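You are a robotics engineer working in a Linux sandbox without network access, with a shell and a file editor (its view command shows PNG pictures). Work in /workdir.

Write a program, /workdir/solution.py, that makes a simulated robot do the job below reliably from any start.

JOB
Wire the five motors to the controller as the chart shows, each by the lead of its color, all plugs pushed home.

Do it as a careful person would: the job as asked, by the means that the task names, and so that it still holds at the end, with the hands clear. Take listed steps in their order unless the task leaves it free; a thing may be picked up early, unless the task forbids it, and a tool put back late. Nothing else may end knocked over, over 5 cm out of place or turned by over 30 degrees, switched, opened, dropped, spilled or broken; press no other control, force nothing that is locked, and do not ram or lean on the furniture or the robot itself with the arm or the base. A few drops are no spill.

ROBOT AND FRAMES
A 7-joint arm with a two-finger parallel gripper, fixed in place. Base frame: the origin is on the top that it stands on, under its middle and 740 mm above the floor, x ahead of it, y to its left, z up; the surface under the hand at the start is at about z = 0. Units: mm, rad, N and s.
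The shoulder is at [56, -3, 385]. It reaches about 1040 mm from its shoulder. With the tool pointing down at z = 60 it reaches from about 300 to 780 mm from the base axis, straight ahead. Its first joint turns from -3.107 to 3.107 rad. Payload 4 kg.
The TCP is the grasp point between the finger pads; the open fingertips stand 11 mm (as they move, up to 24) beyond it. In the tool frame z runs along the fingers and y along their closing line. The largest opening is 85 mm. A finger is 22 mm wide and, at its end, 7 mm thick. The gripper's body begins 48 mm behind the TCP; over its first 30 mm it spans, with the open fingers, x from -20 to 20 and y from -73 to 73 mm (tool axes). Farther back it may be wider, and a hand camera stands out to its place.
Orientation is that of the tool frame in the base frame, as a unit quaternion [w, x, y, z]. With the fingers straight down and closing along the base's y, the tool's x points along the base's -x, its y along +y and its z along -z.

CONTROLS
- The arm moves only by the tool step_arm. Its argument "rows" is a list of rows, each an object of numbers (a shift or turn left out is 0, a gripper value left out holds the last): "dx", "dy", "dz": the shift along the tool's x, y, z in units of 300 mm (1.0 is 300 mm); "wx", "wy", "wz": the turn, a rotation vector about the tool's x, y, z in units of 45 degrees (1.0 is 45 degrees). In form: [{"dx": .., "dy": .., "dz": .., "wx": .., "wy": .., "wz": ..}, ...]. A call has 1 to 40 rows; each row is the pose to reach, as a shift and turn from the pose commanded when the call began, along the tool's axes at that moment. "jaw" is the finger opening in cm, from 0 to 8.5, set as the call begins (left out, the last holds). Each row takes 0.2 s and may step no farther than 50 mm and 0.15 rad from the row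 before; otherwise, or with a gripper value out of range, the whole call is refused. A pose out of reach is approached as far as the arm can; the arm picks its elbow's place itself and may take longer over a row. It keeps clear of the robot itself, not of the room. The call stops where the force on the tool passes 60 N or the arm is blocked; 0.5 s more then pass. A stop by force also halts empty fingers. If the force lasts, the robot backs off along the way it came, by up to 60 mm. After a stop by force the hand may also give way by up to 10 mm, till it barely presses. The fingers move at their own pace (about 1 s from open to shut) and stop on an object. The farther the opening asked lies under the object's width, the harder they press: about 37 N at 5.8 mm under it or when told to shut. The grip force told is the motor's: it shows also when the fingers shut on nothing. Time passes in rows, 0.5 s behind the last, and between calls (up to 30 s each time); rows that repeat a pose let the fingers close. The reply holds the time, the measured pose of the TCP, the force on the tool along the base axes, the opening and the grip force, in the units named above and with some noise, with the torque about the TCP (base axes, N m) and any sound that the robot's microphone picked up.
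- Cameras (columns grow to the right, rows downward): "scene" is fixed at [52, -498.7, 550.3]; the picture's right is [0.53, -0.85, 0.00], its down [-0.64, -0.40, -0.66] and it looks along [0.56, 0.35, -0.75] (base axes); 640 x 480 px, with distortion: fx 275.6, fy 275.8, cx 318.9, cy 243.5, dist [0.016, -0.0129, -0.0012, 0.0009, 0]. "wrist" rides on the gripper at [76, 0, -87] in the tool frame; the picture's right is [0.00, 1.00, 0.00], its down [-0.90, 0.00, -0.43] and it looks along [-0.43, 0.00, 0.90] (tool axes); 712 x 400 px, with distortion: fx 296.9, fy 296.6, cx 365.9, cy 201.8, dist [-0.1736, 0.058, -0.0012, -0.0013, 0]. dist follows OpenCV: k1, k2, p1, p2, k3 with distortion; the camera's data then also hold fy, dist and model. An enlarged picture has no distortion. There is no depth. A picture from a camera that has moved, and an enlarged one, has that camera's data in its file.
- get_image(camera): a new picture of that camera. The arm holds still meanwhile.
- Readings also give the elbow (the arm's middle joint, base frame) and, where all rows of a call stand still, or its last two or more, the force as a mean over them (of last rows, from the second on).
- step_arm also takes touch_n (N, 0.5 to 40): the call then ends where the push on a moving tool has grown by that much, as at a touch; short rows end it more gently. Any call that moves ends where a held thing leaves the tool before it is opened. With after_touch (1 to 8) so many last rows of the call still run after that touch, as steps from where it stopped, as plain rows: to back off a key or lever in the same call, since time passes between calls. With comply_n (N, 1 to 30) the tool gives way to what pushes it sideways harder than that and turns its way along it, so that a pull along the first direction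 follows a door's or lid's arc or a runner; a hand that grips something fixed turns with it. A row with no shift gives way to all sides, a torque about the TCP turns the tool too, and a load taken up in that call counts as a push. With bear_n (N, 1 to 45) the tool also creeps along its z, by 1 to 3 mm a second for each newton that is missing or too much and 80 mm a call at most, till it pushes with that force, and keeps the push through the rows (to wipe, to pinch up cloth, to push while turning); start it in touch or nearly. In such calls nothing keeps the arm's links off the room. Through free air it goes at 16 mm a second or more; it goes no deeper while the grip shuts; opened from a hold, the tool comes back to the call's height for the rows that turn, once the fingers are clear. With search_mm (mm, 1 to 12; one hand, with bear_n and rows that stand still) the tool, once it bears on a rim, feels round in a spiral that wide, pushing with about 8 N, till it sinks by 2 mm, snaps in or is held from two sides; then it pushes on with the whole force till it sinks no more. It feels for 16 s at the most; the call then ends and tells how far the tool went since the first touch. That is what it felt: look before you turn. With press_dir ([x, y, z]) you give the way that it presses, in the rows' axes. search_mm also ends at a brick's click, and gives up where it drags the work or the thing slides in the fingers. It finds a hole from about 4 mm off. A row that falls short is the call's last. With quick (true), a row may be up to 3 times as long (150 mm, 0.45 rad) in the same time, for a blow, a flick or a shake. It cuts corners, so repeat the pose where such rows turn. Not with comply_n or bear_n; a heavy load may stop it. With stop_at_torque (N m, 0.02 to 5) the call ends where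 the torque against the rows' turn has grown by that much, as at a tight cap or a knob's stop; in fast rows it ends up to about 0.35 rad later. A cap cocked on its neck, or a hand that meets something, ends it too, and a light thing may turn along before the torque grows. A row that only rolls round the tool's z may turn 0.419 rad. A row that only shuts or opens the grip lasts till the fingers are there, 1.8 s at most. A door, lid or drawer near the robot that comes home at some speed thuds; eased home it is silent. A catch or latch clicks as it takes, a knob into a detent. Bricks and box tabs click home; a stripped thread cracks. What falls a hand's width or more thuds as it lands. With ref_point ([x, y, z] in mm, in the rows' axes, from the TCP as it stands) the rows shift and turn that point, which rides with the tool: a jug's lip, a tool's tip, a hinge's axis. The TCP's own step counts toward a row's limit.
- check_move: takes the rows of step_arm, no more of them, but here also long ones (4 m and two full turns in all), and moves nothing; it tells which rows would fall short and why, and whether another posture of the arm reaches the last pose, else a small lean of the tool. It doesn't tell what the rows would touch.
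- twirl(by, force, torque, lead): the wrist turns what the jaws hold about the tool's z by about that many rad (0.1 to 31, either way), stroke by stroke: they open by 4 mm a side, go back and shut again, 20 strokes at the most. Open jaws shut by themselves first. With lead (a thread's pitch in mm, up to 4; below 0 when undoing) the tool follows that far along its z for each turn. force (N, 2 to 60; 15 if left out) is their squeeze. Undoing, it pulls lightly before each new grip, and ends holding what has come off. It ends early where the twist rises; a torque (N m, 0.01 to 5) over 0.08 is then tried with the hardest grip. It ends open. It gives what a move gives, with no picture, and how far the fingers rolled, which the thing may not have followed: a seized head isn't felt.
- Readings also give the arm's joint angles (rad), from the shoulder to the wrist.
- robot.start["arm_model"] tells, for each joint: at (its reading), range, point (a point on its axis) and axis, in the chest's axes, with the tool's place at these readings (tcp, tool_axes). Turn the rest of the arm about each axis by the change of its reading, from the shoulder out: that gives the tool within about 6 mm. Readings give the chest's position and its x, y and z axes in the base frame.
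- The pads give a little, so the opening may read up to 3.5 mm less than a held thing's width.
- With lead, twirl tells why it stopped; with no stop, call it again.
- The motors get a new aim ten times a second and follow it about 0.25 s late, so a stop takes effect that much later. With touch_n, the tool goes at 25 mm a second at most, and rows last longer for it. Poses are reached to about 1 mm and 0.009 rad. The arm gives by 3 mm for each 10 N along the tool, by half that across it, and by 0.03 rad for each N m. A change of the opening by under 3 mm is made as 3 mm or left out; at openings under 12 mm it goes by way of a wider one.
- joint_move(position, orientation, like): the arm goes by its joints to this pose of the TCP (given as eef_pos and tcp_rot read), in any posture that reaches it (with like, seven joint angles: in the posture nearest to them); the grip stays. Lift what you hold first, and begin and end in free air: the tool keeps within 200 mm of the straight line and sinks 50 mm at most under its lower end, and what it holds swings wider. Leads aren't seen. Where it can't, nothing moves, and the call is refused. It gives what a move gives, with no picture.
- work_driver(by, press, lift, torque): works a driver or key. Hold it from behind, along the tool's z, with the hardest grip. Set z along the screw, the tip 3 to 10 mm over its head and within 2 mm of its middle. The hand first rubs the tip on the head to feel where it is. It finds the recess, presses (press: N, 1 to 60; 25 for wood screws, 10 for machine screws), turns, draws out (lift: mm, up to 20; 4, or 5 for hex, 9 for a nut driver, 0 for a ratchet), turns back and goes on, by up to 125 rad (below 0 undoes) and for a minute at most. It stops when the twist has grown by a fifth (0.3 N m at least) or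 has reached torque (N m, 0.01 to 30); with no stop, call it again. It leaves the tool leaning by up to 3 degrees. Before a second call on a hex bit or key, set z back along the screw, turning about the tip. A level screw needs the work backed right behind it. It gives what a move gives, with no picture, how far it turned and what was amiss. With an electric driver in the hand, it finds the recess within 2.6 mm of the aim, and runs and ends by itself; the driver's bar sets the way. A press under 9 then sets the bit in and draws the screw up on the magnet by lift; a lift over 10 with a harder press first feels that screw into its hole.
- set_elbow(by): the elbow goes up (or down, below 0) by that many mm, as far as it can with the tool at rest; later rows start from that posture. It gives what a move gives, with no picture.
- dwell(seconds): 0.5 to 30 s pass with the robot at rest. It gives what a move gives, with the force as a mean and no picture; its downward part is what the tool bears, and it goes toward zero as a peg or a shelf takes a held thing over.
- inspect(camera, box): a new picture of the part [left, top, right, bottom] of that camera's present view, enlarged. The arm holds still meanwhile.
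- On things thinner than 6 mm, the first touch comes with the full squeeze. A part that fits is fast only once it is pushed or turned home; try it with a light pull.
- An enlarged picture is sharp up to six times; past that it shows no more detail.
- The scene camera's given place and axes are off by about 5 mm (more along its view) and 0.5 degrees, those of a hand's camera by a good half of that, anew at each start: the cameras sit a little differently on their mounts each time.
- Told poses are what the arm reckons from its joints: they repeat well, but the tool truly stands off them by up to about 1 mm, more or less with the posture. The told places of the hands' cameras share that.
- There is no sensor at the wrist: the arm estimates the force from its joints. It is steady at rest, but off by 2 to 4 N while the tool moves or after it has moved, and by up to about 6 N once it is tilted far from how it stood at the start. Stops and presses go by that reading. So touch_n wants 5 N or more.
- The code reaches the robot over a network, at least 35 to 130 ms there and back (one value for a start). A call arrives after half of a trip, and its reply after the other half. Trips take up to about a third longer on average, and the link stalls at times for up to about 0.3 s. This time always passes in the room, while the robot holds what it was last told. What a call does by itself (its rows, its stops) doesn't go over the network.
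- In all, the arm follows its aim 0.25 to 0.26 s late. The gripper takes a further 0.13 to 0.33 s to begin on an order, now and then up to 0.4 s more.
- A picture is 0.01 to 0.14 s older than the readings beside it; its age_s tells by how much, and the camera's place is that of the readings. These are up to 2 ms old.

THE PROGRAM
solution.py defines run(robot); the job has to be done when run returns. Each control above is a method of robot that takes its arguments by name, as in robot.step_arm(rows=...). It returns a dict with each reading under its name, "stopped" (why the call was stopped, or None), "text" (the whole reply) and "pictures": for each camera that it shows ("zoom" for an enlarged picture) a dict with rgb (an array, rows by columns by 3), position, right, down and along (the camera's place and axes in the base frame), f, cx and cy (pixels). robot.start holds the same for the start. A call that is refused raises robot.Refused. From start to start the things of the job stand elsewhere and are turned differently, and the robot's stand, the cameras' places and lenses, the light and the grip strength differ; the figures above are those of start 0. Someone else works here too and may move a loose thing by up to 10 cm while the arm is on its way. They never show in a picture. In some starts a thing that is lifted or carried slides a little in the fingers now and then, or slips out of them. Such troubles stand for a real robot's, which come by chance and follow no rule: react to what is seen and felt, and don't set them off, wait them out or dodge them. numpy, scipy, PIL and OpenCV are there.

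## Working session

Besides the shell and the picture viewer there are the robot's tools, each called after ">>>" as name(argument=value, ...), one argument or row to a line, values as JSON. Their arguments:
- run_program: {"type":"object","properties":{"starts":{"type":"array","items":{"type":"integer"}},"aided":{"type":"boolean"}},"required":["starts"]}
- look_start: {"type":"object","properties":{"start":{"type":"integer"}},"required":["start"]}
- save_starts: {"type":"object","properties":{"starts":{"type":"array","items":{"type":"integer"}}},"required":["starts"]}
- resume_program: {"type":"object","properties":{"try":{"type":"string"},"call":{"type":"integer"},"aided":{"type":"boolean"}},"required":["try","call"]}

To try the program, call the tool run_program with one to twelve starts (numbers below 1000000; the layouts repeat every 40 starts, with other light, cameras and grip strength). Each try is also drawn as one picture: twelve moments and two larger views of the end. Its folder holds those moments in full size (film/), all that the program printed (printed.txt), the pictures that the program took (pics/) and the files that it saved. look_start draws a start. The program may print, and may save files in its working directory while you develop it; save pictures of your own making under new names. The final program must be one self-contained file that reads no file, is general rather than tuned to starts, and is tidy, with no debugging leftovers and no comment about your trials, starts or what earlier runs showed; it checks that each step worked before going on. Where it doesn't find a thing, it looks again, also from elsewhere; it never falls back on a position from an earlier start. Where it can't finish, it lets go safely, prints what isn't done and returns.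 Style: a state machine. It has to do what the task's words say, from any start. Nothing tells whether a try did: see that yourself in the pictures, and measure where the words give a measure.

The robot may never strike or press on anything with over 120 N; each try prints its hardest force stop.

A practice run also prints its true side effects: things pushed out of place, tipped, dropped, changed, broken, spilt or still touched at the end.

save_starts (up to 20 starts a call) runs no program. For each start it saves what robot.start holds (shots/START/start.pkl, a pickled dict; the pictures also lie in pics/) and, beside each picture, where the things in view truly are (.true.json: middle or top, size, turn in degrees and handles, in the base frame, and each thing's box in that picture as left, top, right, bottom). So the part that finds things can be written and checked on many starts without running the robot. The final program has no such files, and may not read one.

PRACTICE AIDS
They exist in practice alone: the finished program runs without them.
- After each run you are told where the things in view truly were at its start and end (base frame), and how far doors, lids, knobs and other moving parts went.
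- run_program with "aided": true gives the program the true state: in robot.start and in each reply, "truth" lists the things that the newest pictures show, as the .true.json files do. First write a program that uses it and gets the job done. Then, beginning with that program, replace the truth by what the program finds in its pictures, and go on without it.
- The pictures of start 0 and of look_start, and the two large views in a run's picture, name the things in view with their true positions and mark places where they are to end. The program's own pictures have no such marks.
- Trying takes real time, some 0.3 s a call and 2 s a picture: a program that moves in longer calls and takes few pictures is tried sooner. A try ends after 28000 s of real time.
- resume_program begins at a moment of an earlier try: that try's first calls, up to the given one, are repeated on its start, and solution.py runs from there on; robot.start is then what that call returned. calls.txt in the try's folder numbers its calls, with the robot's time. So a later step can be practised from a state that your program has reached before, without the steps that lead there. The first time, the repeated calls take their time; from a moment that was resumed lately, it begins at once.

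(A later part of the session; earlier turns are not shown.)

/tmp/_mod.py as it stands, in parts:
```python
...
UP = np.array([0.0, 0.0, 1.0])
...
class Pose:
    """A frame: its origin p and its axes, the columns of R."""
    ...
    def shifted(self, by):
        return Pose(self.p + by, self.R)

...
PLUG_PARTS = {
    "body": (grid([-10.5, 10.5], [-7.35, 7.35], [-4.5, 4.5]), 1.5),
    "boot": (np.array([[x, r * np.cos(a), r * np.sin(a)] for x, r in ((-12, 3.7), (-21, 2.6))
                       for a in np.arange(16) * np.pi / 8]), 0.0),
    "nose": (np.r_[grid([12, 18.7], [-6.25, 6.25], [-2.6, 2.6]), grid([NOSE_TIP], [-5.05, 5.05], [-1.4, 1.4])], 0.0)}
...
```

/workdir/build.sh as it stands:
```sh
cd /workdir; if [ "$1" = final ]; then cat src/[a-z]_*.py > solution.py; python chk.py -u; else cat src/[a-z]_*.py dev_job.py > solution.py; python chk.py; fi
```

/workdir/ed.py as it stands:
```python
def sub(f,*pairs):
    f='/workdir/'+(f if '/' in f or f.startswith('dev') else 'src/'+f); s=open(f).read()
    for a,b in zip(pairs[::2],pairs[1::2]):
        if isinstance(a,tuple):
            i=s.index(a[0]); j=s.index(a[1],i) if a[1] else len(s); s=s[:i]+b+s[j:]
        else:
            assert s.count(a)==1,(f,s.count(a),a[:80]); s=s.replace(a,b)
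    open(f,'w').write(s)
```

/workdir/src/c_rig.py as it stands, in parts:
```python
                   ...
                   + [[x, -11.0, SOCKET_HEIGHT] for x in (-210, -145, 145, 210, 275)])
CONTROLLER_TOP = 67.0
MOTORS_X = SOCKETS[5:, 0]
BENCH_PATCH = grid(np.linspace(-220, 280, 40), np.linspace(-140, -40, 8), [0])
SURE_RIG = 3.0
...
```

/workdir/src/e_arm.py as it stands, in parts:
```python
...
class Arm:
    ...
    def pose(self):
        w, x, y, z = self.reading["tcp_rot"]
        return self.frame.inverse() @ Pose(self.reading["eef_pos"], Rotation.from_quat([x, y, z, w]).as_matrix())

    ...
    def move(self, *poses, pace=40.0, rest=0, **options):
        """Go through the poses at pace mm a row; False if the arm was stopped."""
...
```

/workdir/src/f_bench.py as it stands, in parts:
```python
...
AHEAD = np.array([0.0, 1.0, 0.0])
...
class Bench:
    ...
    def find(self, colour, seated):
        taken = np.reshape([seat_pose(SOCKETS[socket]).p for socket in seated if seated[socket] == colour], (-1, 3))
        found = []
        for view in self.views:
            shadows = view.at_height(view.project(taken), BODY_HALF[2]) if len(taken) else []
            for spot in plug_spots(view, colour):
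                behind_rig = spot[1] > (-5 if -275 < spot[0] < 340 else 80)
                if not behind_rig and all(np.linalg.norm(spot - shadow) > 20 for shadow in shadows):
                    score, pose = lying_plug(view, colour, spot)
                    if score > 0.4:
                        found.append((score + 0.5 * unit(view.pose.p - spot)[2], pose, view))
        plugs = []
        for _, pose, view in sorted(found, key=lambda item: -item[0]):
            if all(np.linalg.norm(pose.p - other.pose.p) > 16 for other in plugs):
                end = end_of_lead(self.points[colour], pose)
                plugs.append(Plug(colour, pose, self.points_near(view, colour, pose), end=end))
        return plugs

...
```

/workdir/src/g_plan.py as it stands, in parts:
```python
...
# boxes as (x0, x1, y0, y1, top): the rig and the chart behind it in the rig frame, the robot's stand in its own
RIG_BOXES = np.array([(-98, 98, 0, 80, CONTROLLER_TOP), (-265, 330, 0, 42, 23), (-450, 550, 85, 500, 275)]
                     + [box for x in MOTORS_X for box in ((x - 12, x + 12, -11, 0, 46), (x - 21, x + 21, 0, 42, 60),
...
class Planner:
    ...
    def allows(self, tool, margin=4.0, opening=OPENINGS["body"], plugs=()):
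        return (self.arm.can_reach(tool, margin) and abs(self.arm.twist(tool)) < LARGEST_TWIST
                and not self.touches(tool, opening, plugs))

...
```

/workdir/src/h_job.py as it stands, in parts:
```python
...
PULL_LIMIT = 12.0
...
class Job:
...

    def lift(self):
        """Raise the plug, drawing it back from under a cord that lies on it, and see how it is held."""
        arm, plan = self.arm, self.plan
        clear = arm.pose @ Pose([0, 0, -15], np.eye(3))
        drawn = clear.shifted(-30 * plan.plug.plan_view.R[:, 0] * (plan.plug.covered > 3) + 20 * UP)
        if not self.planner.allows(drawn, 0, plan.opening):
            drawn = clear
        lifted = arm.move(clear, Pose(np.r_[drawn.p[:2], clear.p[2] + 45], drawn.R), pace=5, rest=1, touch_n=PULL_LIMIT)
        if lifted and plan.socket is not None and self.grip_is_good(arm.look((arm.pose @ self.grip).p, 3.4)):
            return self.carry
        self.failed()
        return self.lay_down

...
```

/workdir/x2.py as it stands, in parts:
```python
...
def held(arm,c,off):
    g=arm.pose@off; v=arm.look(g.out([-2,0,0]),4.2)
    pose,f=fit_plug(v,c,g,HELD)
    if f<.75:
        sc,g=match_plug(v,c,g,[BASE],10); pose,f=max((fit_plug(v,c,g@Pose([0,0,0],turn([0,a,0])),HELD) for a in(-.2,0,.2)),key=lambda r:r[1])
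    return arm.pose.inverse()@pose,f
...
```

```bash
cd /workdir && grep -n "" runs/028_start23/trace.txt | grep -v "^[0-9]*:choose\|survey" | awk -F: '$1>176 && $1<262' | cut -c1-170; grep -n "" runs/028_start28/trace.txt | grep -v "^[0-9]*:choose\|survey\|look_cl" | awk -F: '$1>14 && $1<42' | cut -c1-170
```

```text
177:push #279 t=486
178:    press 8N/-4.8 17N/0.2 snap 1N/0.1 jaw 18.0
180:    y[-347 46]122 b[411 -16]78 b[350 -8]77
182:    plan b[411 -16]78 z6 p0 r-1 cov0 sock None body 0 cost 21.0 end1
183:look_closely #291 t=503 p88 p89 p90
184:    close 0.95 [410.9 -14.5 5.4]
186:    plan b[350 -8]77 z6 p-3 r0 cov0 sock None body 0 cost 21.0 end-1
187:look_closely #297 t=513 p91 p92 p93
188:    close 0.93 [351.0 -6.4 5.9]
190:    plan y[-347 46]122 z6 p-4 r0 cov0 sock None body 0 cost 21.0 end-1
191:look_closely #303 t=521
193:    plan y[-347 46]122 z6 p-4 r0 cov0 sock None body 0 cost 20.8 end-1 lean/roll [-38 0] tip -0 snag 0.0 reach 298
194:grasp #303 t=521
195:    #308 [-339.0 34.6 25.3] F [-0 -1 1] 26.9 r12: T
196:    jaw 18.0
197:lift #309 t=540
198:lay_down #310 t=543
199:    rest [20 -70 6] hd 89
201:    JOINT [-0.37 0.80 -0.60 1.34 0.46 1.14 -1.86] -> [-0.04 0.71 0.02 1.36 -0.01 1.07 -1.52]
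202:    y[28 -79]-11 y[-254 -36]123 b[410 -16]78 b[350 -7]77
204:    plan y[-254 -36]123 z6 p-3 r0 cov0 sock 3 body 0 cost 15.9 end-1 lean/roll [14 0] tip -0 snag 0.0 reach 293 lay [168 -120] -139
205:look_closely #323 t=584 p97 p98 p99
206:    close 0.99 [-254.0 -36.2 9.3]
208:    plan y[-254 -36]120 z9 p-21 r0 cov0 sock 3 body 0 cost 16.4 end-1 lean/roll [4 -0] tip 8 snag 0.0 reach 279 lay [168 -120] -139
209:grasp #329 t=595
210:    jaw 18.0
211:lift #334 t=606 p100
212:    held [-6.6 -0.7 24.8][-0.0 25.2 0.1] 1.00 18.0 prior [-5.8 0.0 24.9][-0.0 25.9 0.0]
213:carry #336 t=610
214:line_up #339 t=636 p101
215:    held [-7.4 -0.4 25.7][0.2 19.5 0.3] 1.00 18.0 prior [-6.6 -0.7 24.8][-0.0 25.2 0.1]
216:    socket [-0.1 0.0 0.1]
217:push #341 t=638
218:    press 10N/-4.9 21N/-5.6 27N/-4.9 23N/1.8 snap -1N/2.1 jaw 18.0
220:    y[205 -56]28 b[410 -16]79 b[350 -8]78
222:    plan y[205 -56]28 z6 p1 r2 cov0 sock 8 boot 0 cost 1.9 lean/roll [2 -2] tip 0 snag 0.0 reach 682
223:look_closely #355 t=657 p105 p106 p107
224:    close 1.00 [205.2 -55.6 6.7]
226:    plan y[205 -56]27 z6 p0 r0 cov2 sock 8 boot 0 cost 2.4 lean/roll [-0 -5] tip -0 snag 0.5 reach 686
227:grasp #361 t=665
228:    jaw 13.3
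230:    y[208 -54]26 b[410 -16]79 b[350 -8]77
232:    plan y[208 -54]26 z6 p3 r1 cov0 sock 8 boot 0 cost 4.9 lean/roll [4 -4] tip 0 snag 0.0 reach 673
233:look_closely #375 t=689 p111 p112 p113
234:    close 0.99 [208.2 -54.3 7.9]
236:    plan y[208 -54]24 z8 p7 r0 cov2 sock 8 boot 0 cost 5.9 lean/roll [7 -5] tip 0 snag 0.5 reach 650
237:grasp #381 t=698
238:    #385 [182.6 -64.7 26.2] F [-2 0 2] 14.5 r13: T
239:    jaw 12.8
241:    y[211 -53]25 b[410 -17]79 b[350 -8]78
243:    plan y[211 -53]25 z6 p3 r1 cov0 sock 8 boot 0 cost 8.0 lean/roll [3 -3] tip -0 snag 0.0 reach 678
244:look_closely #395 t=722 p117 p118 p119
245:    close 0.99 [211.4 -53.3 7.7]
247:    plan y[211 -53]22 z8 p8 r-3 cov1 sock None body 0 cost 7.5 lean/roll [23 -0] tip 0 snag 0.0 reach 605
248:grasp #401 t=731
249:    #405 [201.2 -56.8 26.3] F [-1 -0 3] 25.7 r12: T
250:    jaw 18.0
251:lift #406 t=743
252:lay_down #407 t=747
253:    rest [140 -70 6] hd 58
255:    JOINT [-0.28 0.76 -0.43 1.35 0.33 1.10 -1.76] -> [-0.04 0.71 0.02 1.36 -0.02 1.07 -1.51]
256:    y[147 -63]45 b[410 -16]79 b[350 -8]77
258:    plan y[147 -63]45 z6 p3 r1 cov0 sock 8 boot 0 cost 2.0 lean/roll [4 -3] tip 0 snag 0.0 reach 614
259:look_closely #419 t=767 p123 p124 p125
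260:    close 0.93 [147.4 -63.7 7.8]
15:    plan g[-126 -48]57 z6 p0 r0 cov0 sock 6 body 0 cost 21.6 end-1 lean/roll [-0 0] tip 0 snag 0.0 reach 387
16:grasp #38 t=58
17:    #42 [-128.4 -51.3 23.6] F [0 -1 2] 25.7 r13: T
18:    jaw 18.2
19:lift #43 t=69 p18
20:    held [-4.2 0.4 18.6][0.2 -0.6 0.4] 0.93 18.2 prior [-3.9 0.0 18.4][0.0 -0.1 0.0]
21:carry #45 t=73
22:line_up #46 t=75 p19
23:    held [-4.2 0.6 19.1][0.5 1.1 0.4] 0.79 18.2 prior [-4.2 0.4 18.6][0.2 -0.6 0.4]
24:    socket [-0.1 0.1 0.1]
25:push #48 t=77
26:    press 22N/-8.4 25N/-8.5 31N/-8.5 30N/-8.7 32N/-8.5 33N/-9.2 36N/-7.5 2N/-7.4 jaw 18.2
27:line_up #58 t=92 p20
28:    held [-4.2 0.9 20.6][0.6 -27.4 0.3] 0.86 18.2 prior [-4.2 0.6 19.1][0.5 1.1 0.4]
29:lay_down #60 t=94
30:    rest [-145 -115 6] hd 90
32:    r[164 -127]100 r[222 -117]95 o[31 -33]88 o[-28 -30]88 y[-207 -96]74 y[-265 -80]75 g[-144 -115]88 g[-73 -84]77 b[307 -62]68 b[363 -83]67
34:    plan g[-144 -115]88 z6 p-3 r1 cov0 sock 6 body 0 cost 22.0 end-1 lean/roll [-4 -0] tip -0 snag 0.0 reach 379
36:    close 0.99 [-143.9 -114.1 5.9]
38:    plan g[-144 -114]89 z6 p0 r0 cov0 sock 6 body 0 cost 21.7 end-1 lean/roll [-0 0] tip 0 snag 0.0 reach 384
39:grasp #77 t=124
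40:    #81 [-143.4 -117.8 23.6] F [-1 -0 2] 25.7 r13: T
41:    jaw 18.2
```

```bash
cd /workdir && python - <<'E'
from ed import sub
sub('h_job.py', ("    def lift(self):", "        if lifted and plan.socket"), '''    def lift(self):
        """Raise the plug, drawing it out from under the sockets or a cord that lies on it, and see how it is held."""
        arm, plan = self.arm, self.plan
        x, y, _ = plan.plug.pose.out(PLUG_PARTS["nose"][0]).max(0)
        out = arm.pose.shifted(2 * UP - AHEAD * max(0, y + 17) * (RAIL_ENDS[0] < x < RAIL_ENDS[1]))
        clear = out @ Pose([0, 0, -13], np.eye(3))
        drawn = clear.shifted(-30 * plan.plug.plan_view.R[:, 0] * (plan.plug.covered > 3) + 20 * UP)
        if not self.planner.allows(drawn, 0, plan.opening):
            drawn = clear
        raised = Pose(np.r_[drawn.p[:2], clear.p[2] + 45], drawn.R)
        lifted = arm.move(out, clear, raised, pace=5, rest=1, touch_n=PULL_LIMIT)
''')
sub('c_rig.py', "CONTROLLER_TOP = 67.0\n", "CONTROLLER_TOP = 67.0\nRAIL_ENDS = (-265.0, 330.0)\n")
sub('g_plan.py', "(-265, 330, 0, 42, 23)", "(*RAIL_ENDS, 0, 42, 23)")
sub('f_bench.py', "(-5 if -275 < spot[0] < 340 else 80)", "(-5 if RAIL_ENDS[0] - 10 < spot[0] < RAIL_ENDS[1] + 10 else 80)")
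E
sh build.sh; cp -r src old/src_030
```

```text
ok 1968 lines
```

>>> run_program(
  starts=[69,40,43,44,46,48,49,50,51,52,53,78],
)

```text
start 69: the program ran to its end; ended at 717 s after 404 calls; force stops 0; side effects: none; picture: runs/030_start69/film.png
truly, at the start (base frame, mm): red motor lead middle [641.0, -298.0, -1.0]; red plug middle [629.0, -205.0, 6.0], turned -12.0 degrees; red plug middle [688.0, -217.0, 6.0], turned -12.0 degrees; green motor lead middle [509.0, -153.0, 3.0]; green plug middle [442.0, -86.0, 6.0], turned 26.0 degrees; green plug middle [496.0, -60.0, 6.0], turned 26.0 degrees; blue motor lead middle [946.0, -156.0, 3.0]; blue plug middle [903.0, -73.0, 6.0], turned 9.0 degrees; blue plug middle [962.0, -63.0, 6.0], turned 9.0 degrees; yellow motor lead middle [263.0, -147.0, 3.0]; yellow plug middle [229.0, -60.0, 6.0], turned 3.0 degrees; yellow plug middle [289.0, -57.0, 6.0], turned 3.0 degrees; orange motor lead middle [567.0, -223.0, 3.0]; orange plug middle [527.0, -140.0, 6.0], turned 16.0 degrees; orange plug middle [584.0, -124.0, 6.0], turned 16.0 degrees; wiring chart middle [568.0, 260.0, 133.0], turned -1.0 degrees
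truly, at the end (base frame, mm): red motor lead middle [428.0, -140.0, 17.0]; red plug middle [360.0, -59.0, 34.0], turned 0.0 degrees; red plug middle [494.0, -48.0, 34.0], turned 0.0 degrees; green motor lead middle [481.0, -140.0, 15.0]; green plug middle [425.0, -59.0, 34.0], turned 0.0 degrees; green plug middle [532.0, -48.0, 34.0], turned -1.0 degrees; blue motor lead middle [641.0, -140.0, 18.0]; blue plug middle [570.0, -48.0, 34.0], turned 0.0 degrees; blue plug middle [715.0, -59.0, 34.0], turned -1.0 degrees; yellow motor lead middle [689.0, -136.0, 16.0]; yellow plug middle [608.0, -48.0, 34.0], turned 0.0 degrees; yellow plug middle [779.0, -59.0, 35.0], turned -1.0 degrees; orange motor lead middle [740.0, -135.0, 15.0]; orange plug middle [646.0, -48.0, 34.0], turned 1.0 degrees; orange plug middle [845.0, -59.0, 34.0], turned -1.0 degrees
g6 g1 r0^ r5 o9b^ o4 y3^ y8b bH b7b^ b2 | seated 10 snapped 10 gaps 0.2..0.9 cpu 76 elbow 381 J1 short 0

start 40: the program ran to its end; ended at 1009 s after 551 calls; force stops 0; side effects: none; picture: runs/030_start40/film.png
truly, at the start (base frame, mm): red motor lead middle [297.0, -508.0, 3.0]; red plug middle [371.0, -451.0, 6.0], turned -71.0 degrees; red plug middle [391.0, -507.0, 6.0], turned -71.0 degrees; green motor lead middle [193.0, -339.0, 9.0]; green plug middle [201.0, -241.0, 6.0], turned -22.0 degrees; green plug middle [257.0, -263.0, 6.0], turned -22.0 degrees; blue motor lead middle [386.0, -654.0, 3.0]; blue plug middle [466.0, -606.0, 6.0], turned -77.0 degrees; blue plug middle [479.0, -664.0, 6.0], turned -77.0 degrees; yellow motor lead middle [44.0, -238.0, 3.0]; yellow plug middle [94.0, -159.0, 6.0], turned -51.0 degrees; yellow plug middle [132.0, -205.0, 6.0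], turned -51.0 degrees; orange motor lead middle [165.0, -398.0, 3.0]; orange plug middle [239.0, -341.0, 6.0], turned -71.0 degrees; orange plug middle [259.0, -398.0, 6.0], turned -71.0 degrees
truly, at the end (base frame, mm): red motor lead middle [169.0, -296.0, 17.0]; red plug middle [178.0, -190.0, 34.0], turned -44.0 degrees; red plug middle [280.0, -277.0, 34.0], turned -45.0 degrees; green motor lead middle [197.0, -331.0, 24.0]; green plug middle [224.0, -236.0, 34.0], turned -45.0 degrees; green plug middle [307.0, -304.0, 34.0], turned -45.0 degrees; blue motor lead middle [319.0, -444.0, 14.0]; blue plug middle [334.0, -331.0, 34.0], turned -45.0 degrees; blue plug middle [429.0, -441.0, 34.0], turned -45.0 degrees; yellow motor lead middle [357.0, -481.0, 20.0]; yellow plug middle [361.0, -358.0, 34.0], turned -45.0 degrees; yellow plug middle [475.0, -487.0, 34.0], turned -46.0 degrees; orange motor lead middle [385.0, -494.0, 18.0]; orange plug middle [388.0, -385.0, 34.0], turned -43.0 degrees; orange plug middle [521.0, -533.0, 34.0], turned -45.0 degrees; wiring chart middle [536.0, -257.0, 133.0], turned -52.0 degrees
o9^ o4 g6 g1 r0^!car r5^!car POP P4 o9b! oB! o4^U o9 r5^ r0 b2^ b7 y8b^ y3 | seated 10 snapped 10 gaps 0.4..0.8 cpu 115 elbow 439 J1 short 0

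start 43: the program ran to its end; ended at 916 s after 487 calls; force stops 0; side effects: none; picture: runs/030_start43/film.png
truly, at the start (base frame, mm): red motor lead middle [341.0, -521.0, 4.0]; red plug middle [435.0, -485.0, 6.0], turned -87.0 degrees; red plug middle [426.0, -558.0, 6.0], turned -92.0 degrees; green motor lead middle [192.0, -334.0, 3.0]; green plug middle [210.0, -242.0, 6.0], turned -30.0 degrees; green plug middle [262.0, -272.0, 6.0], turned -30.0 degrees; blue motor lead middle [486.0, -715.0, 3.0]; blue plug middle [465.0, -624.0, 6.0], turned -6.0 degrees; blue plug middle [525.0, -630.0, 6.0], turned -6.0 degrees; yellow motor lead middle [-31.0, -262.0, 3.0]; yellow plug middle [33.0, -194.0, 6.0], turned -62.0 degrees; yellow plug middle [61.0, -247.0, 6.0], turned -62.0 degrees; orange motor lead middle [315.0, -524.0, 3.0]; orange plug middle [297.0, -436.0, 6.0], turned -8.0 degrees; orange plug middle [356.0, -436.0, 6.0], turned -8.0 degrees; wiring chart middle [473.0, -77.0, 133.0], turned -37.0 degrees
truly, at the end (base frame, mm): red motor lead middle [171.0, -297.0, 15.0]; red plug middle [178.0, -190.0, 34.0], turned -45.0 degrees; red plug middle [280.0, -277.0, 34.0], turned -45.0 degrees; green motor lead middle [205.0, -333.0, 15.0]; green plug middle [224.0, -236.0, 34.0], turned -45.0 degrees; green plug middle [307.0, -304.0, 34.0], turned -45.0 degrees; blue motor lead middle [318.0, -443.0, 15.0]; blue plug middle [334.0, -331.0, 34.0], turned -45.0 degrees; blue plug middle [429.0, -441.0, 34.0], turned -45.0 degrees; yellow motor lead middle [358.0, -480.0, 17.0]; yellow plug middle [361.0, -358.0, 34.0], turned -44.0 degrees; yellow plug middle [475.0, -487.0, 34.0], turned -46.0 degrees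; orange motor lead middle [404.0, -509.0, 18.0]; orange plug middle [388.0, -384.0, 34.0], turned 135.0 degrees; orange plug middle [521.0, -533.0, 34.0], turned 134.0 degrees; wiring chart middle [473.0, -77.0, 133.0], turned -37.0 degrees
g6 g1 r5^ rB r5^U!lin o9^ o4 r0^ r5 y8^ y3 b2b^ bB b7 | seated 10 snapped 10 gaps 0.2..1.0 cpu 99 elbow 322 J4 short 0

start 44: the program ran to its end; ended at 693 s after 379 calls; force stops 0; side effects: none; picture: runs/030_start44/film.png
truly, at the start (base frame, mm): red motor lead middle [678.0, -138.0, 3.0]; red plug middle [703.0, -47.0, 6.0], turned -34.0 degrees; red plug middle [752.0, -81.0, 6.0], turned -34.0 degrees; green motor lead middle [465.0, -67.0, 3.0]; green plug middle [442.0, 24.0, 6.0], turned -3.0 degrees; green plug middle [501.0, 19.0, 6.0], turned -5.0 degrees; blue motor lead middle [883.0, -168.0, 2.0]; blue plug middle [841.0, -85.0, 6.0], turned 8.0 degrees; blue plug middle [900.0, -76.0, 6.0], turned 8.0 degrees; yellow motor lead middle [369.0, -106.0, 4.0]; yellow plug middle [336.0, -2.0, 6.0], turned 6.0 degrees; yellow plug middle [425.0, -33.0, 10.0], turned -14.0 degrees; orange motor lead middle [560.0, -116.0, 4.0]; orange plug middle [540.0, -28.0, 6.0], turned -8.0 degrees; orange plug middle [619.0, -28.0, 6.0], turned -20.0 degrees; wiring chart middle [550.0, 257.0, 133.0], turned -5.0 degrees
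truly, at the end (base frame, mm): red motor lead middle [429.0, -40.0, 17.0]; red plug middle [361.0, 41.0, 34.0], turned 2.0 degrees; red plug middle [494.0, 52.0, 34.0], turned 0.0 degrees; green motor lead middle [480.0, -40.0, 15.0]; green plug middle [425.0, 41.0, 34.0], turned 0.0 degrees; green plug middle [532.0, 52.0, 34.0], turned 0.0 degrees; blue motor lead middle [640.0, -40.0, 15.0]; blue plug middle [570.0, 52.0, 34.0], turned 1.0 degrees; blue plug middle [715.0, 41.0, 34.0], turned 0.0 degrees; yellow motor lead middle [691.0, -37.0, 15.0]; yellow plug middle [608.0, 52.0, 34.0], turned 0.0 degrees; yellow plug middle [780.0, 41.0, 34.0], turned 0.0 degrees; orange motor lead middle [745.0, -33.0, 17.0]; orange plug middle [646.0, 52.0, 34.0], turned 1.0 degrees; orange plug middle [845.0, 41.0, 34.0], turned 0.0 degrees; wiring chart middle [550.0, 257.0, 133.0], turned -5.0 degrees
g6 g1 r0^ r5 b2b^!lin b2^ b7 o9b^ o4 y3^ y8b | seated 10 snapped 10 gaps 0.6..1.4 cpu 68 elbow 412 J1 short 0

start 46: the program ran to its end; ended at 679 s after 372 calls; force stops 0; side effects: none; picture: runs/030_start46/film.png
truly, at the start (base frame, mm): red motor lead middle [679.0, -239.0, 3.0]; red plug middle [675.0, -145.0, 6.0], turned -16.0 degrees; red plug middle [733.0, -162.0, 6.0], turned -16.0 degrees; green motor lead middle [393.0, -277.0, 4.0]; green plug middle [354.0, -191.0, 6.0], turned 5.0 degrees; green plug middle [414.0, -186.0, 6.0], turned 5.0 degrees; blue motor lead middle [876.0, -207.0, 3.0]; blue plug middle [826.0, -128.0, 6.0], turned 14.0 degrees; blue plug middle [884.0, -114.0, 6.0], turned 14.0 degrees; yellow motor lead middle [211.0, -151.0, 3.0]; yellow plug middle [152.0, -78.0, 6.0], turned 21.0 degrees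; yellow plug middle [208.0, -57.0, 6.0], turned 21.0 degrees; orange motor lead middle [454.0, -250.0, 3.0]; orange plug middle [461.0, -156.0, 6.0], turned -23.0 degrees; orange plug middle [517.0, -180.0, 6.0], turned -23.0 degrees; wiring chart middle [574.0, 154.0, 133.0], turned -4.0 degrees
truly, at the end (base frame, mm): red motor lead middle [381.0, -189.0, 16.0]; red plug middle [310.0, -109.0, 34.0], turned 0.0 degrees; red plug middle [444.0, -98.0, 34.0], turned -1.0 degrees; green motor lead middle [430.0, -190.0, 15.0]; green plug middle [375.0, -109.0, 34.0], turned 0.0 degrees; green plug middle [482.0, -98.0, 34.0], turned 0.0 degrees; blue motor lead middle [590.0, -189.0, 18.0]; blue plug middle [665.0, -109.0, 34.0], turned 180.0 degrees; blue plug middle [520.0, -98.0, 34.0], turned -180.0 degrees; yellow motor lead middle [642.0, -186.0, 15.0]; yellow plug middle [558.0, -98.0, 34.0], turned 0.0 degrees; yellow plug middle [730.0, -109.0, 34.0], turned -1.0 degrees; orange motor lead middle [690.0, -183.0, 14.0]; orange plug middle [596.0, -98.0, 34.0], turned 1.0 degrees; orange plug middle [795.0, -109.0, 34.0], turned 0.0 degrees; wiring chart middle [574.0, 154.0, 133.0], turned -4.0 degrees
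o4^ o9b g1 g6 r0^ r5 y8^ y3 bC b2^ b7 | seated 10 snapped 10 gaps 0.5..0.9 cpu 60 elbow 408 J2 short 0

start 48: the program ran to its end; ended at 634 s after 343 calls; force stops 0; side effects: none; picture: runs/030_start48/film.png
truly, at the start (base frame, mm): red motor lead middle [645.0, 434.0, 3.0]; red plug middle [552.0, 447.0, 6.0], turned 63.0 degrees; red plug middle [579.0, 501.0, 6.0], turned 63.0 degrees; green motor lead middle [432.0, 129.0, 4.0]; green plug middle [359.0, 192.0, 6.0], turned 32.0 degrees; green plug middle [417.0, 221.0, 6.0], turned 28.0 degrees; blue motor lead middle [759.0, 419.0, 3.0]; blue plug middle [700.0, 492.0, 6.0], turned 20.0 degrees; blue plug middle [756.0, 513.0, 6.0], turned 20.0 degrees; yellow motor lead middle [345.0, 111.0, 3.0]; yellow plug middle [252.0, 125.0, 6.0], turned 63.0 degrees; yellow plug middle [280.0, 178.0, 6.0], turned 63.0 degrees; orange motor lead middle [548.0, 257.0, 3.0]; orange plug middle [468.0, 306.0, 6.0], turned 40.0 degrees; orange plug middle [514.0, 344.0, 6.0], turned 40.0 degrees; wiring chart middle [155.0, 508.0, 133.0], turned 55.0 degrees
truly, at the end (base frame, mm): red motor lead middle [367.0, 169.0, 18.0]; red plug middle [261.0, 178.0, 34.0], turned 46.0 degrees; red plug middle [348.0, 280.0, 34.0], turned 45.0 degrees; green motor lead middle [404.0, 205.0, 16.0]; green plug middle [307.0, 224.0, 34.0], turned 46.0 degrees; green plug middle [374.0, 307.0, 34.0], turned 44.0 degrees; blue motor lead middle [514.0, 319.0, 15.0]; blue plug middle [401.0, 334.0, 34.0], turned 45.0 degrees; blue plug middle [512.0, 429.0, 34.0], turned 45.0 degrees; yellow motor lead middle [549.0, 357.0, 14.0]; yellow plug middle [428.0, 361.0, 34.0], turned 46.0 degrees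; yellow plug middle [557.0, 475.0, 34.0], turned 45.0 degrees; orange motor lead middle [580.0, 395.0, 13.0]; orange plug middle [455.0, 388.0, 34.0], turned 46.0 degrees; orange plug middle [603.0, 521.0, 34.0], turned 44.0 degrees
g6 g1 r5^ r0 o4^ o9b y3^ y8 b2b^ b7 | seated 10 snapped 10 gaps 0.4..0.9 cpu 59 elbow 438 J2 short 0

start 49: the program ran to its end; ended at 847 s after 459 calls; force stops 0; side effects: none; picture: runs/030_start49/film.png
truly, at the start (base frame, mm): red motor lead middle [671.0, -118.0, 9.0]; red plug middle [682.0, -20.0, 6.0], turned -24.0 degrees; red plug middle [737.0, -45.0, 6.0], turned -24.0 degrees; green motor lead middle [484.0, -131.0, 3.0]; green plug middle [414.0, -69.0, 6.0], turned 30.0 degrees; green plug middle [465.0, -39.0, 6.0], turned 30.0 degrees; blue motor lead middle [922.0, -185.0, 3.0]; blue plug middle [888.0, -97.0, 6.0], turned 2.0 degrees; blue plug middle [948.0, -95.0, 6.0], turned 2.0 degrees; yellow motor lead middle [360.0, -102.0, 3.0]; yellow plug middle [338.0, -14.0, 6.0], turned 4.0 degrees; yellow plug middle [398.0, -11.0, 6.0], turned 4.0 degrees; orange motor lead middle [648.0, -176.0, 3.0]; orange plug middle [590.0, -101.0, 6.0], turned 19.0 degrees; orange plug middle [647.0, -82.0, 6.0], turned 19.0 degrees; wiring chart middle [513.0, 301.0, 133.0], turned -9.0 degrees
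truly, at the end (base frame, mm): red motor lead middle [430.0, -94.0, 19.0]; red plug middle [360.0, -9.0, 34.0], turned 1.0 degrees; red plug middle [494.0, 2.0, 34.0], turned -1.0 degrees; green motor lead middle [480.0, -90.0, 15.0]; green plug middle [425.0, -9.0, 34.0], turned 0.0 degrees; green plug middle [532.0, 2.0, 34.0], turned -1.0 degrees; blue motor lead middle [641.0, -88.0, 14.0]; blue plug middle [570.0, 2.0, 34.0], turned 0.0 degrees; blue plug middle [715.0, -9.0, 34.0], turned 0.0 degrees; yellow motor lead middle [681.0, -86.0, 14.0]; yellow plug middle [608.0, 2.0, 34.0], turned 1.0 degrees; yellow plug middle [780.0, -9.0, 34.0], turned -1.0 degrees; orange motor lead middle [734.0, -81.0, 17.0]; orange plug middle [646.0, 2.0, 34.0], turned 1.0 degrees; orange plug middle [845.0, -9.0, 34.0], turned 0.0 degrees
g1^ g6 r5^ r0 o4^ o9b yB y8b^ y3 bH b2^ b7 | seated 10 snapped 10 gaps 0.3..0.7 cpu 99 elbow 323 J5 short 0

start 50: the program ran to its end; ended at 684 s after 378 calls; force stops 0; side effects: none; picture: runs/030_start50/film.png
truly, at the start (base frame, mm): red motor lead middle [761.0, -171.0, 3.0]; red plug middle [713.0, -90.0, 6.0], turned 12.0 degrees; red plug middle [772.0, -77.0, 6.0], turned 12.0 degrees; green motor lead middle [322.0, -170.0, 4.0]; green plug middle [331.0, -77.0, 6.0], turned -24.0 degrees; green plug middle [386.0, -101.0, 6.0], turned -23.0 degrees; blue motor lead middle [891.0, -188.0, 3.0]; blue plug middle [825.0, -121.0, 6.0], turned 25.0 degrees; blue plug middle [879.0, -95.0, 6.0], turned 25.0 degrees; yellow motor lead middle [223.0, -154.0, 4.0]; yellow plug middle [165.0, -80.0, 6.0], turned 20.0 degrees; yellow plug middle [221.0, -60.0, 6.0], turned 19.0 degrees; orange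 motor lead middle [525.0, -210.0, 3.0]; orange plug middle [476.0, -130.0, 6.0], turned 13.0 degrees; orange plug middle [535.0, -117.0, 6.0], turned 13.0 degrees; wiring chart middle [430.0, 238.0, 133.0], turned -7.0 degrees
truly, at the end (base frame, mm): red motor lead middle [377.0, -143.0, 34.0]; red plug middle [310.0, -59.0, 35.0], turned 1.0 degrees; red plug middle [444.0, -48.0, 34.0], turned 0.0 degrees; green motor lead middle [420.0, -142.0, 30.0]; green plug middle [375.0, -59.0, 34.0], turned 0.0 degrees; green plug middle [482.0, -48.0, 34.0], turned -1.0 degrees; blue motor lead middle [589.0, -139.0, 17.0]; blue plug middle [520.0, -48.0, 34.0], turned 1.0 degrees; blue plug middle [665.0, -59.0, 34.0], turned 0.0 degrees; yellow motor lead middle [645.0, -136.0, 13.0]; yellow plug middle [558.0, -48.0, 34.0], turned 0.0 degrees; yellow plug middle [730.0, -59.0, 34.0], turned 0.0 degrees; orange motor lead middle [694.0, -135.0, 20.0]; orange plug middle [596.0, -48.0, 34.0], turned 1.0 degrees; orange plug middle [795.0, -59.0, 34.0], turned -1.0 degrees
g1 g6 r0^ r5b y3^ y8 o9b^ oB o4 b2b^ b7 | seated 10 snapped 10 gaps 0.4..1.0 cpu 71 elbow 425 J2 short 0

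start 51: the program ran to its end; ended at 754 s after 399 calls; force stops 0; side effects: none; picture: runs/030_start51/film.png
truly, at the start (base frame, mm): red motor lead middle [681.0, -257.0, 3.0]; red plug middle [682.0, -163.0, 6.0], turned -19.0 degrees; red plug middle [739.0, -183.0, 6.0], turned -19.0 degrees; green motor lead middle [372.0, -202.0, 3.0]; green plug middle [403.0, -113.0, 6.0], turned -38.0 degrees; green plug middle [451.0, -150.0, 6.0], turned -38.0 degrees; blue motor lead middle [867.0, -202.0, 3.0]; blue plug middle [832.0, -114.0, 6.0], turned 3.0 degrees; blue plug middle [892.0, -111.0, 6.0], turned 3.0 degrees; yellow motor lead middle [236.0, -326.0, 2.0]; yellow plug middle [261.0, -235.0, 6.0], turned -34.0 degrees; yellow plug middle [310.0, -269.0, 6.0], turned -34.0 degrees; orange motor lead middle [538.0, -239.0, 3.0]; orange plug middle [511.0, -149.0, 6.0], turned -2.0 degrees; orange plug middle [571.0, -151.0, 6.0], turned -2.0 degrees; wiring chart middle [437.0, 127.0, 133.0], turned 8.0 degrees
truly, at the end (base frame, mm): red motor lead middle [379.0, -190.0, 17.0]; red plug middle [310.0, -109.0, 34.0], turned 1.0 degrees; red plug middle [444.0, -98.0, 34.0], turned -1.0 degrees; green motor lead middle [430.0, -190.0, 14.0]; green plug middle [375.0, -109.0, 34.0], turned 1.0 degrees; green plug middle [482.0, -98.0, 34.0], turned 0.0 degrees; blue motor lead middle [591.0, -189.0, 18.0]; blue plug middle [665.0, -109.0, 34.0], turned 180.0 degrees; blue plug middle [520.0, -98.0, 34.0], turned -179.0 degrees; yellow motor lead middle [642.0, -186.0, 15.0]; yellow plug middle [558.0, -98.0, 34.0], turned 1.0 degrees; yellow plug middle [730.0, -109.0, 34.0], turned 0.0 degrees; orange motor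 lead middle [690.0, -182.0, 14.0]; orange plug middle [597.0, -98.0, 34.0], turned 2.0 degrees; orange plug middle [794.0, -109.0, 34.0], turned -2.0 degrees; wiring chart middle [437.0, 127.0, 133.0], turned 8.0 degrees
g1^ g6b r0^ r5b o4^ oM o9b y8^ y3 bC b2^ b7 | seated 10 snapped 10 gaps 0.1..1.0 cpu 71 elbow 410 J3 short 0

start 52: the program ran to its end; ended at 731 s after 400 calls; force stops 0; side effects: none; picture: runs/030_start52/film.png
truly, at the start (base frame, mm): red motor lead middle [782.0, -230.0, 3.0]; red plug middle [765.0, -137.0, 6.0], turned -8.0 degrees; red plug middle [824.0, -146.0, 6.0], turned -8.0 degrees; green motor lead middle [460.0, -317.0, 2.0]; green plug middle [446.0, -225.0, 6.0], turned -10.0 degrees; green plug middle [505.0, -235.0, 6.0], turned -10.0 degrees; blue motor lead middle [866.0, -352.0, -2.0]; blue plug middle [852.0, -260.0, 6.0], turned -10.0 degrees; blue plug middle [911.0, -270.0, 6.0], turned -10.0 degrees; yellow motor lead middle [301.0, -200.0, 3.0]; yellow plug middle [240.0, -128.0, 6.0], turned 21.0 degrees; yellow plug middle [296.0, -106.0, 6.0], turned 21.0 degrees; orange motor lead middle [632.0, -202.0, 3.0]; orange plug middle [658.0, -111.0, 6.0], turned -35.0 degrees; orange plug middle [707.0, -145.0, 6.0], turned -35.0 degrees; wiring chart middle [731.0, 164.0, 133.0], turned -3.0 degrees
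truly, at the end (base frame, mm): red motor lead middle [428.0, -190.0, 17.0]; red plug middle [360.0, -109.0, 34.0], turned 1.0 degrees; red plug middle [494.0, -98.0, 34.0], turned 0.0 degrees; green motor lead middle [481.0, -190.0, 16.0]; green plug middle [425.0, -109.0, 34.0], turned 1.0 degrees; green plug middle [532.0, -98.0, 34.0], turned -1.0 degrees; blue motor lead middle [638.0, -186.0, 16.0]; blue plug middle [570.0, -98.0, 34.0], turned 0.0 degrees; blue plug middle [715.0, -109.0, 34.0], turned 0.0 degrees; yellow motor lead middle [688.0, -186.0, 14.0]; yellow plug middle [608.0, -98.0, 34.0], turned 1.0 degrees; yellow plug middle [780.0, -109.0, 34.0], turned -1.0 degrees; orange motor lead middle [740.0, -183.0, 15.0]; orange plug middle [646.0, -98.0, 34.0], turned 0.0 degrees; orange plug middle [844.0, -109.0, 34.0], turned -2.0 degrees; wiring chart middle [731.0, 164.0, 133.0], turned -3.0 degrees
g6 g1 r5^ r0 o4 o9b y3^ y8b bC b2^!lif b2^ b7 | seated 10 snapped 10 gaps 0.4..1.0 cpu 71 elbow 382 J2 short 0

start 53: the program ran to its end; ended at 729 s after 401 calls; force stops 0; side effects: none; picture: runs/030_start53/film.png
truly, at the start (base frame, mm): red motor lead middle [716.0, -292.0, 4.0]; red plug middle [682.0, -205.0, 6.0], turned 3.0 degrees; red plug middle [743.0, -201.0, 6.0], turned 1.0 degrees; green motor lead middle [415.0, -259.0, 3.0]; green plug middle [390.0, -169.0, 6.0], turned -3.0 degrees; green plug middle [450.0, -172.0, 6.0], turned -3.0 degrees; blue motor lead middle [826.0, -278.0, 3.0]; blue plug middle [831.0, -185.0, 6.0], turned -23.0 degrees; blue plug middle [887.0, -207.0, 6.0], turned -21.0 degrees; yellow motor lead middle [277.0, -325.0, 2.0]; yellow plug middle [235.0, -242.0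, 6.0], turned 8.0 degrees; yellow plug middle [294.0, -233.0, 6.0], turned 8.0 degrees; orange motor lead middle [590.0, -256.0, 3.0]; orange plug middle [515.0, -200.0, 6.0], turned 35.0 degrees; orange plug middle [564.0, -166.0, 6.0], turned 35.0 degrees
truly, at the end (base frame, mm): red motor lead middle [379.0, -190.0, 17.0]; red plug middle [310.0, -109.0, 34.0], turned 0.0 degrees; red plug middle [444.0, -98.0, 34.0], turned 0.0 degrees; green motor lead middle [430.0, -190.0, 15.0]; green plug middle [375.0, -109.0, 34.0], turned 0.0 degrees; green plug middle [482.0, -98.0, 34.0], turned -1.0 degrees; blue motor lead middle [589.0, -188.0, 15.0]; blue plug middle [520.0, -98.0, 34.0], turned 1.0 degrees; blue plug middle [665.0, -109.0, 34.0], turned 0.0 degrees; yellow motor lead middle [640.0, -186.0, 14.0]; yellow plug middle [558.0, -98.0, 34.0], turned 1.0 degrees; yellow plug middle [730.0, -109.0, 34.0], turned 0.0 degrees; orange motor lead middle [691.0, -182.0, 14.0]; orange plug middle [596.0, -98.0, 34.0], turned 0.0 degrees; orange plug middle [795.0, -109.0, 34.0], turned -1.0 degrees; wiring chart middle [508.0, 190.0, 133.0], turned -6.0 degrees
g6 g1 r0^ r5 o4^ o9b y3^ y8 b2b^!lin b2^ b7b!lif b7 | seated 10 snapped 10 gaps 0.5..1.0 cpu 69 elbow 427 J2 short 0

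start 78: the program ran to its end; ended at 713 s after 386 calls; force stops 0; side effects: none; picture: runs/030_start78/film.png
truly, at the start (base frame, mm): red motor lead middle [323.0, 212.0, 3.0]; red plug middle [389.0, 145.0, 6.0], turned -152.0 degrees; red plug middle [336.0, 118.0, 6.0], turned -153.0 degrees; green motor lead middle [727.0, 166.0, 3.0]; green plug middle [689.0, 71.0, 6.0], turned 145.0 degrees; green plug middle [647.0, 125.0, 6.0], turned 138.0 degrees; blue motor lead middle [307.0, 301.0, -1.0]; blue plug middle [319.0, 207.0, 7.0], turned 167.0 degrees; blue plug middle [245.0, 223.0, 6.0], turned 159.0 degrees; yellow motor lead middle [933.0, 95.0, 3.0]; yellow plug middle [946.0, 2.0, 6.0], turned 169.0 degrees; yellow plug middle [887.0, 13.0, 6.0], turned 169.0 degrees; orange motor lead middle [601.0, 172.0, 3.0]; orange plug middle [582.0, 79.0, 6.0], turned 151.0 degrees; orange plug middle [530.0, 110.0, 6.0], turned 150.0 degrees; wiring chart middle [499.0, -247.0, 133.0], turned 176.0 degrees
truly, at the end (base frame, mm): red motor lead middle [716.0, 140.0, 16.0]; red plug middle [789.0, 59.0, 34.0], turned -179.0 degrees; red plug middle [656.0, 48.0, 34.0], turned -180.0 degrees; green motor lead middle [671.0, 141.0, 15.0]; green plug middle [725.0, 59.0, 34.0], turned -180.0 degrees; green plug middle [618.0, 48.0, 34.0], turned -180.0 degrees; blue motor lead middle [510.0, 139.0, 15.0]; blue plug middle [580.0, 48.0, 34.0], turned -180.0 degrees; blue plug middle [435.0, 59.0, 34.0], turned 179.0 degrees; yellow motor lead middle [459.0, 139.0, 19.0]; yellow plug middle [370.0, 59.0, 34.0], turned 0.0 degrees; yellow plug middle [542.0, 48.0, 34.0], turned 0.0 degrees; orange motor lead middle [406.0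, 132.0, 14.0]; orange plug middle [504.0, 48.0, 34.0], turned -180.0 degrees; orange plug middle [305.0, 59.0, 34.0], turned 180.0 degrees
g1b g6 r0^ r5b o9^ o4 b7^ b2 yH y8^ y3 | seated 10 snapped 10 gaps 0.0..0.6 cpu 69 elbow 369 J6 short 0
```

```bash
cd /workdir && ls && cat build.sh && wc -l src/*.py dev_job.py && ls runs | tail -30
```

```text
ba0.py
base.py
build.sh
cam.py
chk.py
colstat.py
dev_common.py
dev_job.py
ed.py
lg.py
mkx.py
montage.py
old
pics
pushes.py
rigfind.py
rigs.pkl
runs
shots
showlog.py
solution.py
src
start0
t_3d.py
t_al.py
t_boot.py
t_boot2.py
t_ch.py
t_cl.py
t_col.py
t_dims.py
t_edge.py
t_h2.py
t_held.py
t_j.py
t_j2.py
t_lay.py
t_model.py
t_n.py
t_n2.py
t_p.py
t_ped.py
t_plug.py
t_plug2.py
t_rig.py
t_seat.py
t_st.py
t_top.py
t_u.py
t_x.py
tb.py
tr.py
v
vv.py
vw.py
x1.py
x2.py
x3.py
x4.py
x5.py
x6.py
x7.py
x8.py
cd /workdir; if [ "$1" = final ]; then cat src/[a-z]_*.py > solution.py; python chk.py -u; else cat src/[a-z]_*.py dev_job.py > solution.py; python chk.py; fi
   139 src/a_geom.py
    52 src/b_colour.py
   138 src/c_rig.py
    80 src/c_text.py
   257 src/d_plug.py
   201 src/e_arm.py
   146 src/f_bench.py
   402 src/g_plan.py
   470 src/h_job.py
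    82 dev_job.py
  1967 total
027_start1
027_start18
027_start19
027_start2
027_start21
028_start1
028_start22
028_start23
028_start25
028_start26
028_start27
028_start28
028_start29
028_start30
028_start31
028_start32
028_start36
029_start29
030_start40
030_start43
030_start44
030_start46
030_start48
030_start49
030_start50
030_start51
030_start52
030_start53
030_start69
030_start78
```

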